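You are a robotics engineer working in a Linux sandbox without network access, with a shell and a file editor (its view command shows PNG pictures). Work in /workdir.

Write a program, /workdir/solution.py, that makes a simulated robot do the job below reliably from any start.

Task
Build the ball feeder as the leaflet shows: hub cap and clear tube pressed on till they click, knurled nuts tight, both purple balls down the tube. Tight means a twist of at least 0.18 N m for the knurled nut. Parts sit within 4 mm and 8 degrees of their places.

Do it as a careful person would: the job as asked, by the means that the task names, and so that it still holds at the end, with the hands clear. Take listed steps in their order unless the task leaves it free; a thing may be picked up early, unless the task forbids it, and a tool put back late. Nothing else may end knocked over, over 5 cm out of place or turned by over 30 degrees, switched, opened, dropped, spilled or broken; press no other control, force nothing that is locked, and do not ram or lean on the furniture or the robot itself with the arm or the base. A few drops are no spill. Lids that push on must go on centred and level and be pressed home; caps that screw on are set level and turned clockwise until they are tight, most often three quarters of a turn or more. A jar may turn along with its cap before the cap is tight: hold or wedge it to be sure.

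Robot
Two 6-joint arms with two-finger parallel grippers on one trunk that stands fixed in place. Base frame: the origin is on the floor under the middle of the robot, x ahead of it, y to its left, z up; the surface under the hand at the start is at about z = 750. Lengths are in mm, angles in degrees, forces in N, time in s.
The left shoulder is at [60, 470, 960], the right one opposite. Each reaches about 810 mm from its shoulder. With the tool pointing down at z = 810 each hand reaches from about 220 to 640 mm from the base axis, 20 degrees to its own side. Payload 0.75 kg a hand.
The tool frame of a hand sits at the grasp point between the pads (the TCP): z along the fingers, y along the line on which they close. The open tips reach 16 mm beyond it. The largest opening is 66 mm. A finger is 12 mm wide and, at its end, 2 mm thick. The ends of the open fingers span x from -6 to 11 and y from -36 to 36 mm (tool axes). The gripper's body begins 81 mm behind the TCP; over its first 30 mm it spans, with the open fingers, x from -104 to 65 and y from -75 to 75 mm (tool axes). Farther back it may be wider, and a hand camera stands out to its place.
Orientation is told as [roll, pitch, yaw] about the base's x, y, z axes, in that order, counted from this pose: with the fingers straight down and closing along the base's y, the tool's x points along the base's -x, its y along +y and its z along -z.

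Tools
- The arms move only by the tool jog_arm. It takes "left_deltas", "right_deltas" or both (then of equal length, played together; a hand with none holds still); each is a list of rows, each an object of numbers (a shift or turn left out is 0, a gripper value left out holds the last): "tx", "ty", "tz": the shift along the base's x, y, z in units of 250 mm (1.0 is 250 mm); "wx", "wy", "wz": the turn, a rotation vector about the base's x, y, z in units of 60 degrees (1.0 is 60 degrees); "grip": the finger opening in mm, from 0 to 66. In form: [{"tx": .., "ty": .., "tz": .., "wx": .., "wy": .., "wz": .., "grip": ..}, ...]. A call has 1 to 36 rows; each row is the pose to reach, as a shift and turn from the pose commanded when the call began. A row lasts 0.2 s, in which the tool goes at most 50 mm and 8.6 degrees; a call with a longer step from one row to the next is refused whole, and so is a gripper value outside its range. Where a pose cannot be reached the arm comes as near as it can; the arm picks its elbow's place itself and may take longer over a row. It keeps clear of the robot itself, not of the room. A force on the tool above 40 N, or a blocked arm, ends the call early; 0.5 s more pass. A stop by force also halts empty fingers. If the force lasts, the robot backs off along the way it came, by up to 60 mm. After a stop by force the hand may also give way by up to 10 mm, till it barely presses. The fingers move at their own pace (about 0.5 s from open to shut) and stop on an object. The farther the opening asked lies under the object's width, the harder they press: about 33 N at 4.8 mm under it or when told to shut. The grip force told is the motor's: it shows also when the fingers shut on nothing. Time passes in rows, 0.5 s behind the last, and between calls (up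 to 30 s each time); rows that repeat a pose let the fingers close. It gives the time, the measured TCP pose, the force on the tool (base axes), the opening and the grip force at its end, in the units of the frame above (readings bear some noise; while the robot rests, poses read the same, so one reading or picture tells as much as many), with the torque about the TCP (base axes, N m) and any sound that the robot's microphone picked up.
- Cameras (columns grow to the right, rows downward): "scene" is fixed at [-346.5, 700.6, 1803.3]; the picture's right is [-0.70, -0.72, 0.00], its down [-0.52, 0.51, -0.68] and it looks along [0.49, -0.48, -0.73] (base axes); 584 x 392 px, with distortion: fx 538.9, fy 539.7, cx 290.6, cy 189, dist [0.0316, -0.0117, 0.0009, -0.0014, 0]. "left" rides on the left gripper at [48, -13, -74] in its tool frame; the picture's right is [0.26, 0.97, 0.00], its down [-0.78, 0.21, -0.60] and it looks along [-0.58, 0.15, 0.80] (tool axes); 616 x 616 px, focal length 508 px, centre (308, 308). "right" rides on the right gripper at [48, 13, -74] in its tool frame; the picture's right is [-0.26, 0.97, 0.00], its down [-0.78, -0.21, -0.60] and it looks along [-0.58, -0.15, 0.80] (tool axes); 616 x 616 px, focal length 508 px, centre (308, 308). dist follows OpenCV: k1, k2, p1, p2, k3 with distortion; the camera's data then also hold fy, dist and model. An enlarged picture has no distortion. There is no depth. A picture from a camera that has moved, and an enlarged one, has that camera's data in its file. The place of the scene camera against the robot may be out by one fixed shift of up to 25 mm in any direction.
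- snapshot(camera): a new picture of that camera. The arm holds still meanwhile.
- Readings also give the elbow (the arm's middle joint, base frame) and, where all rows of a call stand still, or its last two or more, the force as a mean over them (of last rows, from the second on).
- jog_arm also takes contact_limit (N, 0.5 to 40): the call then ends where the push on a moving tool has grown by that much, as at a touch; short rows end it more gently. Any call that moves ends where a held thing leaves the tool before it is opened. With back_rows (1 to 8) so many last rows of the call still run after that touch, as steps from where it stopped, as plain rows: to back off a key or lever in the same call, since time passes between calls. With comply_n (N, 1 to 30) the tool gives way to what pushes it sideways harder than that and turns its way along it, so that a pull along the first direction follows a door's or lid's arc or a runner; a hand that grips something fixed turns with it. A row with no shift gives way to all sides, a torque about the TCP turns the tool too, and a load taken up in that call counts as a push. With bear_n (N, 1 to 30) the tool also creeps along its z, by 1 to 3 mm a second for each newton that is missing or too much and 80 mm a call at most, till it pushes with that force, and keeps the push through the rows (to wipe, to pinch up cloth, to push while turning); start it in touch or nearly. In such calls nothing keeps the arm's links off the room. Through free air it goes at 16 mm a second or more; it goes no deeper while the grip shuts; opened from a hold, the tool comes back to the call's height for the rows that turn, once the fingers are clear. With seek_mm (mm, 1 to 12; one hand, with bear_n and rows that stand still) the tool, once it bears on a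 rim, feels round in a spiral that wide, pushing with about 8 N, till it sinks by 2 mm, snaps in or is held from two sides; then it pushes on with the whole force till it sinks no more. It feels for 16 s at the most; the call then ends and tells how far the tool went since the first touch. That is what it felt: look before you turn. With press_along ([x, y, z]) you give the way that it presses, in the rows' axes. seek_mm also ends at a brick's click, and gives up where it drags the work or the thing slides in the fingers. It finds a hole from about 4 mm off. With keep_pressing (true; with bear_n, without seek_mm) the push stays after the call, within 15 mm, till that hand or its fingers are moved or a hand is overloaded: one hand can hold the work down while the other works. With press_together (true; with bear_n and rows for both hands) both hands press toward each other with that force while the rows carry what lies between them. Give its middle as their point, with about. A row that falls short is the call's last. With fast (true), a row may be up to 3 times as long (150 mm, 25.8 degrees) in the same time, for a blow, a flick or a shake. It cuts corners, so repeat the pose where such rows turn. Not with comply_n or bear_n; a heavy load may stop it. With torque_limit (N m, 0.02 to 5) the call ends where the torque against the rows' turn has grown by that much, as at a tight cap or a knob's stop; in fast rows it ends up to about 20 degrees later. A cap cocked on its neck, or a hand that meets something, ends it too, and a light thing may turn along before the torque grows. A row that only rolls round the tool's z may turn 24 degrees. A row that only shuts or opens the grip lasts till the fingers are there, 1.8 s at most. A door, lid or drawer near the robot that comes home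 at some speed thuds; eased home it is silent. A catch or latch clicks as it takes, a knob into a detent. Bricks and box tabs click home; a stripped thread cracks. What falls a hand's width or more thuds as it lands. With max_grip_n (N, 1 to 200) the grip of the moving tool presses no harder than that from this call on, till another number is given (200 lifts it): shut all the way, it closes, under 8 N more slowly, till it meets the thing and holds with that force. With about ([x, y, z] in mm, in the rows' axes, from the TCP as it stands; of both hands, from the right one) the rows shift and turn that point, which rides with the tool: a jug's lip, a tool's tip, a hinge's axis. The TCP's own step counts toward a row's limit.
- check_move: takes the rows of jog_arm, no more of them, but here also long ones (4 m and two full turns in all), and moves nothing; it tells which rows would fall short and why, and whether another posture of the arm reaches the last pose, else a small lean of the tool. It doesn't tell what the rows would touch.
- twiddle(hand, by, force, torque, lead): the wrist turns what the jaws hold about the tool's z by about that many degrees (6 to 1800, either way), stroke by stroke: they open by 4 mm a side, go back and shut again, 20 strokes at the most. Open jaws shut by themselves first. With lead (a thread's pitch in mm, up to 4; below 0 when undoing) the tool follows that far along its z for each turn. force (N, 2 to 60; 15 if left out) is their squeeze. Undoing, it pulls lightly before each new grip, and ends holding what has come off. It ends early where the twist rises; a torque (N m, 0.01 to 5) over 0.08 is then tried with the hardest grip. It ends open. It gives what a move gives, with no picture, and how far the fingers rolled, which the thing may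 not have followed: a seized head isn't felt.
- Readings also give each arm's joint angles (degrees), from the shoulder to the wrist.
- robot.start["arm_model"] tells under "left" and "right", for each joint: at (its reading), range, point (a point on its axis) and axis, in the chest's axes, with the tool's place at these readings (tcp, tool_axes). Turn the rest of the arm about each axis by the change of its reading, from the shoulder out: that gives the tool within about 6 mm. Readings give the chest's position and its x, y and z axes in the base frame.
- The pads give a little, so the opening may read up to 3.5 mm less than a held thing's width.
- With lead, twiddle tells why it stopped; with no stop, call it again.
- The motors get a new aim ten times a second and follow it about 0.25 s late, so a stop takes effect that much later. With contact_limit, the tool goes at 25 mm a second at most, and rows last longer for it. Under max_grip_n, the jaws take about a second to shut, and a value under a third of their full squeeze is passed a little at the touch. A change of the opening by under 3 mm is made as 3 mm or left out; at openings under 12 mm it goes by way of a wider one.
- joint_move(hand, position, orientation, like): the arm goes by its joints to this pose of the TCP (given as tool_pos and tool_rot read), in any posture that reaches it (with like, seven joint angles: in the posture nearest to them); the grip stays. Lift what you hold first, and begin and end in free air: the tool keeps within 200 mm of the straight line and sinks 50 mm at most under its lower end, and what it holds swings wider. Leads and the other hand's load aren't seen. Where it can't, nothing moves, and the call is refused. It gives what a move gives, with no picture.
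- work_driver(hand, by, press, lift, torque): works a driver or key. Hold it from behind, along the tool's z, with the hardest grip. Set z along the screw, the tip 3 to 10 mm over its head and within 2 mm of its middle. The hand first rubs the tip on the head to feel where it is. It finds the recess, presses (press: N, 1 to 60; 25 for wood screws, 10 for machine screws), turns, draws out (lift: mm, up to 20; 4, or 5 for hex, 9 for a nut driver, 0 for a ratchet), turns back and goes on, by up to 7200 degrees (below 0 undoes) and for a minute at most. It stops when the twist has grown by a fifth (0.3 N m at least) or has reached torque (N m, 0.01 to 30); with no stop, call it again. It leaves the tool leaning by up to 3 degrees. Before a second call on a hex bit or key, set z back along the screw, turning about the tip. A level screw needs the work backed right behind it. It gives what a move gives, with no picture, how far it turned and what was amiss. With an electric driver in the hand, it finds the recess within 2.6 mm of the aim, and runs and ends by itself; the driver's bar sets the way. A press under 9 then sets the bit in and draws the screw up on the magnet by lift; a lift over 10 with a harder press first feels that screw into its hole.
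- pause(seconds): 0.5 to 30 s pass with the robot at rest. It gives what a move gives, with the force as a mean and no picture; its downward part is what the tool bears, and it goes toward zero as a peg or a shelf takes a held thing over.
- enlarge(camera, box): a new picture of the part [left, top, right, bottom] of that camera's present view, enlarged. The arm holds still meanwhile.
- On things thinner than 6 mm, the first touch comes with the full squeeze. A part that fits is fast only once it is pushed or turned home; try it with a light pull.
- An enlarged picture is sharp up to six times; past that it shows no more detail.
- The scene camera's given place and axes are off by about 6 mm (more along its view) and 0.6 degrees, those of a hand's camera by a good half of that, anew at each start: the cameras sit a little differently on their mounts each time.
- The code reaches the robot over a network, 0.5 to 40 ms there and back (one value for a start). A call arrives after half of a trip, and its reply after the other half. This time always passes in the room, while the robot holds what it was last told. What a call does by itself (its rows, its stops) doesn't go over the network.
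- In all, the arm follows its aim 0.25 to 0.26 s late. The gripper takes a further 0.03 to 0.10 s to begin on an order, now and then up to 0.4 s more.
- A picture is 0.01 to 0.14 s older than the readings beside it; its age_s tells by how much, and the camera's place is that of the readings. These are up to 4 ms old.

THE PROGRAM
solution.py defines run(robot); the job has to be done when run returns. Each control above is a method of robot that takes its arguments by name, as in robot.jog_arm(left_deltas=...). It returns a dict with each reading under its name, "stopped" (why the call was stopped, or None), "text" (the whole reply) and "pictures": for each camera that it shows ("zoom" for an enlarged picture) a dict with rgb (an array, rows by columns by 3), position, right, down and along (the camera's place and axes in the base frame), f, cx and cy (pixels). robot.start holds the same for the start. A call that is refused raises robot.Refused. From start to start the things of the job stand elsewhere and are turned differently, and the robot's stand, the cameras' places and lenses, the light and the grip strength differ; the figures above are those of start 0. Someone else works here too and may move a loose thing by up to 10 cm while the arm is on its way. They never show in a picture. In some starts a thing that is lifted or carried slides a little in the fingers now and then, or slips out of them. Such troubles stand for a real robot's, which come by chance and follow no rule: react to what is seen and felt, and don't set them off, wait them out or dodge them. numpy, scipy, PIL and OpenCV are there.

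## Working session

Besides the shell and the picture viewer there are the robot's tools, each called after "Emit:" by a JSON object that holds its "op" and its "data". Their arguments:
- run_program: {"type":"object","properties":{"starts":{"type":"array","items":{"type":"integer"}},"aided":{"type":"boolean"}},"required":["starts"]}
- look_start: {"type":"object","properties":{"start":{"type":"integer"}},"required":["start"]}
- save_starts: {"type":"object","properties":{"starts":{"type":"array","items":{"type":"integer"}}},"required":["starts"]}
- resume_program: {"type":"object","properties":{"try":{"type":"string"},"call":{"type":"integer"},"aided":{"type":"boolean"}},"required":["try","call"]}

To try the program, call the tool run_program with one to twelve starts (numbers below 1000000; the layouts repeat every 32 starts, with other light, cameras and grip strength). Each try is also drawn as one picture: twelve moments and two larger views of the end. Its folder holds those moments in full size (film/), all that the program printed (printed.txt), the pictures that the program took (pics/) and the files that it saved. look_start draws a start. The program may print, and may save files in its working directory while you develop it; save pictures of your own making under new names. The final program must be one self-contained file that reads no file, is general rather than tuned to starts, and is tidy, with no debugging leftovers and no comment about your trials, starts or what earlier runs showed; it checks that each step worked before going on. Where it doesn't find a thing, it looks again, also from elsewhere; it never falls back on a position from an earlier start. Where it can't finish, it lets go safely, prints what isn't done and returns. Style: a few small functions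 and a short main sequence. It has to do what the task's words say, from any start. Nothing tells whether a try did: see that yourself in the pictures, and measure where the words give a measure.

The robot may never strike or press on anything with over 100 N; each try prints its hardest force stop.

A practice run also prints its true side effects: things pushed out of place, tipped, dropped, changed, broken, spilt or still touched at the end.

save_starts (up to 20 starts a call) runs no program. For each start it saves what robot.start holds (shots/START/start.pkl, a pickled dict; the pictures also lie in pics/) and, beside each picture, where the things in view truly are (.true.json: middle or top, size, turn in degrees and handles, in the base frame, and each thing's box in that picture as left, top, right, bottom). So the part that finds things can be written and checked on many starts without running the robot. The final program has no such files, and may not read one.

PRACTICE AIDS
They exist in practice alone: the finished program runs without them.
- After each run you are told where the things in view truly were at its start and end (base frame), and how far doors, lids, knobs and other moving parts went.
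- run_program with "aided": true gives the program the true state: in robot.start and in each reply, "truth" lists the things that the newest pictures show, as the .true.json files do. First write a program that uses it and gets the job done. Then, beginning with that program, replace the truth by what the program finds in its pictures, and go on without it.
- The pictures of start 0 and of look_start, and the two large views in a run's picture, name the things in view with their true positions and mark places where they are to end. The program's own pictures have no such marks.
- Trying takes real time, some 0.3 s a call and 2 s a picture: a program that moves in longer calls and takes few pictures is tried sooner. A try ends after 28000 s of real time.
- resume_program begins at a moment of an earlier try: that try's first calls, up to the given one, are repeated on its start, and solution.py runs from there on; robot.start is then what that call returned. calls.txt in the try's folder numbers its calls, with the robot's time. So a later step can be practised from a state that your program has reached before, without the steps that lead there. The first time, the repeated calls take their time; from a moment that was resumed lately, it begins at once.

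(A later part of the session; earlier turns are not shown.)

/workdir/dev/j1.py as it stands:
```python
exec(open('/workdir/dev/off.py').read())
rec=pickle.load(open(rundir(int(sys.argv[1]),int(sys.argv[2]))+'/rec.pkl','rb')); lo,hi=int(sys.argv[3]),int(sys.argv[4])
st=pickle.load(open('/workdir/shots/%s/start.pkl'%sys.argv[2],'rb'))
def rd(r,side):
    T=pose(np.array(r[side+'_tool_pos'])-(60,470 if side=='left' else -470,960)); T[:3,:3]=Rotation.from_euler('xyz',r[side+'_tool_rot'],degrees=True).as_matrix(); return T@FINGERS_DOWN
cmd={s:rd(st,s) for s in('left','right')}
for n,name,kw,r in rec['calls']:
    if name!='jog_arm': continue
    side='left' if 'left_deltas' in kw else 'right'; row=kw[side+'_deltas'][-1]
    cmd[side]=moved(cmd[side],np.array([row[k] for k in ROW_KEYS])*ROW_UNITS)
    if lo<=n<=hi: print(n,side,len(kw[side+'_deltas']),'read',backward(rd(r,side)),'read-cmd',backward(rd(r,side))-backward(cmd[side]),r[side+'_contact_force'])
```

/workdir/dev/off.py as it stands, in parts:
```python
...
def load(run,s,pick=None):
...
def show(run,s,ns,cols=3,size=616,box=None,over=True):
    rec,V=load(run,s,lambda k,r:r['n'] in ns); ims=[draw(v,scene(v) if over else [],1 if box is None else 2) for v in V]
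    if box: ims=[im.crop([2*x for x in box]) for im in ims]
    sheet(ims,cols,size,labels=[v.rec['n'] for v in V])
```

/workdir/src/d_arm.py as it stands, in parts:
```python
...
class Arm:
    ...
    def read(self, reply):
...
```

```bash
cd /workdir && grep -v "   look" runs/014_start0/log.txt | cut -c1-250 | sed 's/  */ /g' | awk '/===== nut/,/===== tube/' | grep -v "track\|search\|closed\|line_up" | head -85
```

```text
 258 395.1 ===== nut
 262 400.3 plan nut cost 0.6 [('left', 0, 'tilts', [1, 5], array([32., 62., 90.]))]
 274 423.6 hold 0.73 [ 0.16 -0.01 0.39 -0.01 0.64 -0. ] gap 24.5
 276 425.7 hold 0.77 [ 0.12 -0.05 0.58 -0. 0.67 0. ] gap 24.5
 278 427.6 lower [0.15 0.09 9.33] led 0.0 [ 4. -4.7 -1.2]
 279 429.3 lower [1.04 0.98 3.7 ] led 3.4 [ 0.6 -0.7 3.1]
 280 430.7 lower [ 0.33 -0.73 -1.42] led 3.9 [0.5 0.5 0.7]
 280 430.7 lower [ 0.33 -0.73 4.08] led 3.9 [0.5 0.5 0.7]
 281 431.8 lower [ 0.12 -0.24 -0.52] led 4.4 [-1.1 0.9 8.4]
 281 431.8 left -0.5
 288 442.8 base [ 0.24 -0.44 0. -0.02 0.01 -0.11] met 0.82
 288 442.8 review 0.77 [ 0.47 0.11 -1.25 -0.74 -1.05 -0.11]
 288 442.8 ===== tighten
 288 442.8 stroke left 240 tilt 0.0
 294 456.7 gripped 24.8 [-1.1 1.4 2.1] [-0.04 0.01 0. ]
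 295 463.7 turned [-0.96 -0.07 10.51] [ 1.8 -2.8 0.2] [0.14 0.07 0.02] -0.02
 298 465.7 nut 0.70 [31.81 63.03 90.9 ]
 302 475.3 gripped 24.6 [ 2. -3. -0.4] [0.09 0.07 0. ]
 303 482.5 turned [0.82 2.51 4. ] [ 4.3 -4.1 -4.5] [-0.13 0.08 0.04] -0.03
 306 484.5 nut 0.15 [32.88 61.68 91.41]
 308 492.7 gripped 24.3 [ 4. -3.1 0.5] [ 0.1 0.11 -0.02]
 309 500.2 turned [3.89 4.54 5.22] [ 4.5 -4. -6. ] [-0.14 -0.13 0.05] -0.06
 312 502.2 nut 0.10 [32.84 61.55 91.14]
 314 510.4 gripped 24.2 [ 1.5 -2.2 -0.2] [-0.07 -0.11 -0.03]
 315 518.3 turned [6.61 6.54 5.49] [ 4.6 -4.2 -6.4] [-0.2 -0.07 0.02] -0.02
 318 520.4 nut 0.00 [32.9 61.49 91.46]
 320 529.0 gripped 24.2 [ 4. -4. 0.4] [ 0.11 0.1 -0.03]
 321 536.2 turned [ 7.24 10.11 5. ] [ 7.5 -3.5 -4.4] [-0.07 0.04 0.02] -0.02
 324 538.2 nut 0.00 [33.04 61.48 90.9 ]
 327 547.1 gripped 20.4 [ 0.8 -2.1 0.1] [-0.05 0.02 -0.01]
 328 551.3 jog_arm {'torque_limit': 0.3} | stopped in row 17 (left hand): the held thing left the tool; the commanded pose is now the measured one
 328 551.3 stop the left arm was stopped: stopped in row 17 (left hand): the held thing left the tool; the commanded pose is now the measured one
 328 551.3 turned [ 2.38 1.29 13.14] [ 0. 0.4 -0.1] [-0.02 -0.08 0.02] -0.02
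 331 553.4 nut 0.00 [32.82 61.71 90.15]
 336 560.7 gripped 0.0 [ 1.2 -1.1 -0.7] [-0.08 -0.07 -0.01]
 337 567.8 turned [-1.88 3.53 4.79] [ 4.6 -4.3 -1.2] [0.09 0.03 0.03] -0.03
 340 569.9 nut 0.00 [32.78 61.66 89.39]
 345 580.6 gripped 0.0 [ 2.4 -2.9 -0.5] [-0.01 0.09 -0.01]
 346 587.7 turned [4.21 4.76 7.67] [ 4.2 -3.8 -1.2] [-0.01 -0.01 0. ] -0.00
 349 589.8 nut 0.03 [32.71 61.83 90.01]
 354 600.2 gripped 0.0 [ 0.4 -3.2 -0.7] [-0.04 0.03 -0.01]
 355 607.4 turned [4.94 6.4 9.02] [ 0.8 -0.8 -1.8] [-0.06 -0.05 -0.01] 0.01
 358 609.8 nut 0.05 [32.64 61.96 90.21]
 363 620.6 gripped 0.0 [ 2.3 -2.5 -1.4] [-0.02 0.07 -0.01]
 364 627.8 turned [ 3.41 4.11 10.14] [ 4.6 -4. -0.7] [ 0.09 0.06 -0.01] 0.01
 367 629.8 nut 0.15 [32.71 61.82 90.41]
 372 640.2 gripped 0.0 [ 2.2 -2.1 -1.7] [-0.08 -0.01 0. ]
 373 647.3 turned [ 1.77 2.67 10.06] [ 4.3 -3.7 -0.6] [0.06 0.08 0.02] -0.02
 376 649.3 nut 0.14 [32.75 61.68 90.14]
 381 659.7 gripped 0.0 [ 1.5 -3.1 -0.9] [-0.07 -0.01 0.03]
 382 666.8 turned [ 1.79 1.42 10.42] [ 4.5 -4.1 -1.3] [0.03 0.05 0.04] -0.04
 385 668.9 nut 0.15 [32.75 61.75 90.48]
 391 684.6 base [ 0.45 -0.79 0. -0.02 0.01 0.29] met 0.17
 391 684.6 review 0.00 [-0.29 -0.04 0.67 0.09 -0.85 -0.04]
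 391 684.6 ===== nut
 396 693.5 plan nut cost 1.0 [('right', 0, 'tilts', [6, 10], array([ 32., -62., 90.]))]
 406 711.1 hold 0.77 [ 0.31 -0.06 -0.62 0.01 0.84 0. ] gap 24.5
 408 713.0 hold 0.77 [ 0.28 0.01 -0.67 -0. 0.86 -0. ] gap 24.5
 417 720.3 lower [-0.32 -0.49 11.47] led 0.0 [-3.7 -6. -0.5]
 418 722.3 lower [-0.44 -0.46 -2.51] led -5.0 [-4.6 -7. 4.8]
 418 722.3 lower [-0.44 -0.46 2.99] led -5.0 [-4.6 -7. 4.8]
 419 723.4 lower [-0.81 0.31 0.58] led -1.9 [-0.2 0.1 9.5]
 419 723.4 left 0.6
 421 725.6 jog_arm {} | heard: thud
 426 735.0 base [ 0.22 -0.18 0. -0.02 0.01 0.19] met 0.22
 426 735.0 review 0.00 [-0.24 -0.69 0.78 -0.51 0.25 -0.02]
 426 735.0 ===== tighten
 426 735.0 stroke left 155 tilt 15.0
 434 751.9 gripped 0.0 [-2.9 4.5 -0.5] [-0.13 0. -0.03]
 435 756.9 turned [-1.85 1.89 14.73] [-1.3 2.9 0.6] [ 0.01 -0.03 -0.03] 0.03
 438 758.5 nut 0.00 [ 32.03 -63.41 90.17]
 440 764.5 gripped 0.0 [-3.7 6.4 0. ] [-0.11 -0.03 -0.04]
 441 769.4 turned [-1.14 -0.13 9.94] [-5.3 6.4 0.6] [-0.03 -0.1 0.05] -0.03
 444 771.5 nut 0.00 [ 31.89 -63.11 90.57]
 449 779.6 gripped 0.0 [-2.5 2.7 -1.6] [-0.11 -0.08 -0.04]
 450 784.5 turned [-2.48 1.76 17.68] [-2.2 3. 0.4] [-0.03 -0.11 0.03] -0.01
 453 786.2 nut 0.00 [ 32.37 -63.33 91.52]
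 458 794.5 gripped 0.0 [ 4.5 -6.8 0. ] [0.12 0.04 0.03]
 459 799.4 turned [-2.44 2.21 19.61] [-1.9 1.2 0.1] [-0.02 -0.09 0.02] -0.00
 462 801.1 nut 0.00 [ 31.61 -62.96 91.92]
 467 809.2 gripped 0.0 [ 1.4 -1.8 0.8] [0.04 0.07 0.03]
 468 814.2 turned [ 0.55 1.42 11.81] [-3.6 4.3 0.7] [-0.04 -0.1 0.04] -0.01
 471 816.2 nut 0.00 [ 31.91 -63.13 90.9 ]
 476 824.4 gripped 0.0 [ 1.7 -2.2 0.5] [0.08 0.06 0. ]
 477 829.3 turned [-3.24 3.17 13.34] [0.4 1.1 0.6] [ 0.05 0.08 -0.05] 0.03
```

```bash
cd /workdir && python3 -c "
exec(open('/workdir/dev/off.py').read())
show(14,0,(290,298,306,312,318,324,331,340),4,450,box=(130,0,530,400),over=False)"; python3 dev/j1.py 14 0 291 304 | cut -c1-150; python3 - <<'EOF'
import pickle
rec=pickle.load(open('/workdir/runs/014_start0/rec.pkl','rb'))
for n,name,kw,r in rec['calls']:
    if 288<n<345 and name=='snapshot':
        tr=r.get('truth'); tr=tr['things'] if isinstance(tr,dict) else tr
        print(n,[(t['name'][:6],t['centre'],t['yaw'],t['tilt']) for t in tr or [] if t['name'] in('knurled nut','feeder base','tube bridge') and t['centre'][2]>800])
EOF
```

```text
291 left 6 read [ -43.63   33.09   76.15   -0.9    69.02 -119.53] read-cmd [-0.4   0.53 -0.22  1.07  0.97 -0.64] [3.3, -1.8, 0.2]
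292 left 5 read [ -43.67   33.35   77.12   -0.49   67.31 -119.71] read-cmd [-0.07 -0.26 -0.46  0.99  1.11 -0.61] [0.0, -0.8, 1.5]
293 left 1 read [ -43.83   33.34   78.     -0.45   66.58 -119.87] read-cmd [-0.15 -0.54  0.3   1.13  0.4  -0.88] [1.3, -0.6, 1.0]
294 left 1 read [ -43.79   33.37   77.96   -0.45   66.59 -119.94] read-cmd [-0.12 -0.51  0.26  1.14  0.41 -0.95] [-1.1, 1.4, 2.1]
295 left 32 read [-44.96  35.22  74.79   0.49  70.42 118.77] read-cmd [ 0.13  1.81 -1.78 -0.32  3.12 -0.06] [1.8, -2.8, 0.2]
296 left 3 read [-45.5   36.2   72.64   1.34  73.31 118.18] read-cmd [ 0.19  0.73 -0.91 -0.61  2.36  0.29] [-4.1, 3.5, -3.7]
297 left 1 read [-45.57  36.29  72.16   1.76  73.83 118.1 ] read-cmd [ 0.13  0.81 -1.4  -0.19  2.88  0.2 ] [-2.8, 3.1, -1.2]
299 left 33 read [ -43.42   35.64   75.07   -1.94   69.89 -118.53] read-cmd [-0.28  1.09  0.1   1.02  0.58 -0.39] [4.0, -4.7, -0.5]
300 left 1 read [ -43.43   34.43   77.1    -1.14   67.29 -119.3 ] read-cmd [-0.04  1.15 -0.05  0.86  0.85 -0.52] [4.5, -3.2, -0.3]
301 left 1 read [ -43.77   34.39   77.18   -0.64   67.05 -119.73] read-cmd [-0.12  1.38 -0.45  0.98  1.32 -0.78] [4.3, -3.6, -1.3]
302 left 1 read [ -43.82   34.23   77.43   -0.64   66.96 -119.79] read-cmd [-0.18  1.21 -0.2   0.98  1.23 -0.84] [2.0, -3.0, -0.4]
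303 left 33 read [-44.82  36.76  72.96   1.04  72.47 118.65] read-cmd [ 0.34  2.97 -1.96 -0.42  3.18  0.05] [4.3, -4.1, -4.5]
304 left 3 read [-45.65  38.35  69.25   2.24  77.25 118.08] read-cmd [-0.02  0.72 -0.9  -0.77  2.52  0.38] [-5.7, 5.2, -1.7]
290 [('tube b', [422.0, 60.0, 830.0], -90.0, 0), ('knurle', [422.0, 122.0, 854.0], -140.0, 0), ('feeder', [390.0, 60.0, 807.0], -90.0, 0)]
298 [('tube b', [421.0, 61.0, 830.0], -89.0, 0), ('knurle', [421.0, 123.0, 853.0], -22.0, 0), ('feeder', [389.0, 60.0, 807.0], -89.0, 0)]
306 [('tube b', [422.0, 64.0, 830.0], -89.0, 0), ('knurle', [421.0, 125.0, 853.0], 93.0, 0), ('feeder', [389.0, 63.0, 807.0], -89.0, 0)]
312 [('tube b', [422.0, 65.0, 830.0], -90.0, 0), ('knurle', [422.0, 128.0, 852.0], -149.0, 0), ('feeder', [390.0, 65.0, 807.0], -90.0, 0)]
318 [('tube b', [423.0, 67.0, 830.0], -90.0, 0), ('knurle', [423.0, 130.0, 851.0], -29.0, 0), ('feeder', [391.0, 68.0, 807.0], -90.0, 0)]
324 [('tube b', [421.0, 71.0, 830.0], -89.0, 0), ('knurle', [420.0, 133.0, 851.0], 93.0, 0), ('feeder', [389.0, 70.0, 807.0], -89.0, 0)]
331 [('tube b', [437.0, 62.0, 830.0], -101.0, 0), ('knurle', [449.0, 123.0, 850.0], 64.0, 0), ('feeder', [405.0, 68.0, 807.0], -101.0, 0)]
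340 [('tube b', [438.0, 63.0, 830.0], -100.0, 0), ('knurle', [449.0, 124.0, 850.0], 1.0, 0), ('feeder', [406.0, 69.0, 807.0], -100.0, 0)]
```

View /workdir/tmp/a.png

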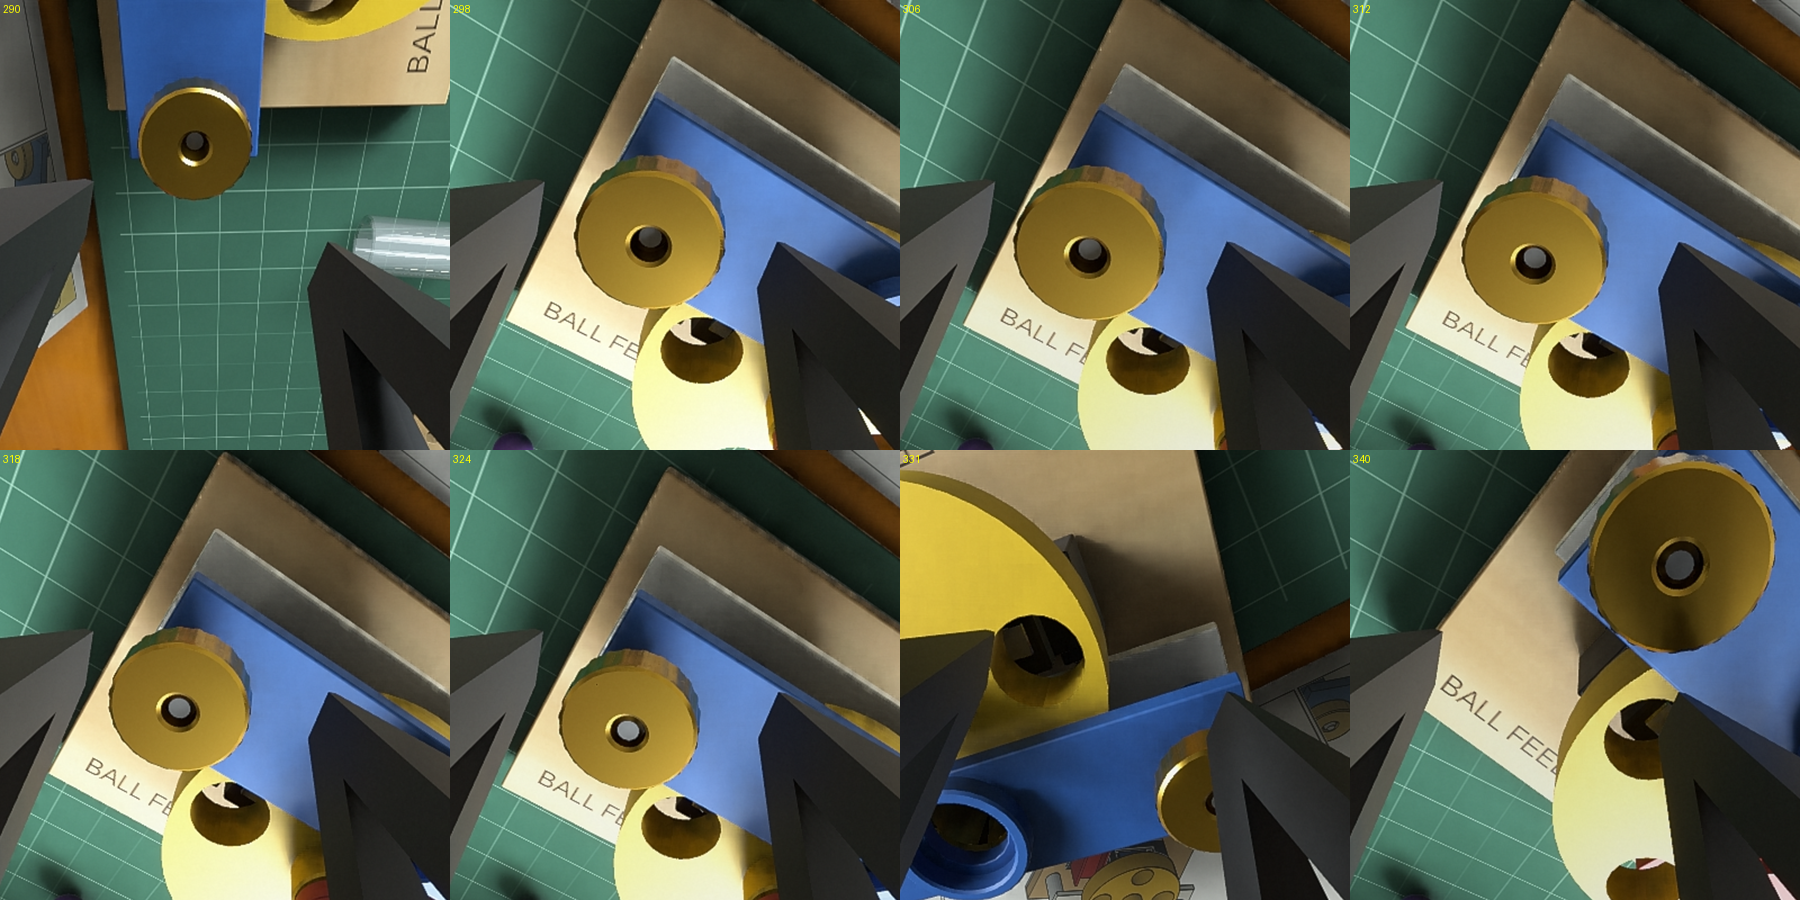

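```bash
cd /workdir; wc -l src/*.py dev/*.py; ls runs
```

```text
   161 src/a_geometry.py
   108 src/b_models.py
   239 src/c_view.py
   129 src/cc_find.py
   214 src/d_arm.py
   192 src/e_bench.py
   124 src/f_plan.py
   176 src/g_handle.py
   128 src/h_mount.py
     6 dev/build.py
    32 dev/bund.py
    66 dev/dims.py
    74 dev/eng.py
    20 dev/fing.py
    38 dev/fing2.py
    69 dev/grid.py
    39 dev/hook.py
    38 dev/id.py
    41 dev/id2.py
    11 dev/j1.py
    10 dev/j2.py
    19 dev/j3.py
    29 dev/kfit.py
    22 dev/kin.py
    16 dev/lay.py
    39 dev/lib0.py
    11 dev/mont.py
    60 dev/off.py
    10 dev/sum5.py
    11 dev/t1.py
    46 dev/t10.py
    18 dev/t11.py
    26 dev/t12.py
    49 dev/t2.py
    13 dev/t3.py
    12 dev/t4.py
    16 dev/t5.py
     9 dev/t6.py
    17 dev/t7.py
    11 dev/t8.py
    17 dev/t9.py
    21 dev/tri.py
    27 dev/x1.py
    19 dev/x2.py
  2433 total
002_start0
003_start0
004_start0
005_start0
005_start1
005_start2
005_start3
006_start0
007_start0
007_start5
007_start9
008_start0
008_start5
009_start10
009_start3
009_start6
010_start0
010_start1
010_start10
010_start11
010_start12
010_start14
010_start15
010_start2
010_start4
010_start6
010_start7
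010_start9
011_start0
012_start0
012_start3
013_start0
013_start3
014_start0
014_start6
```

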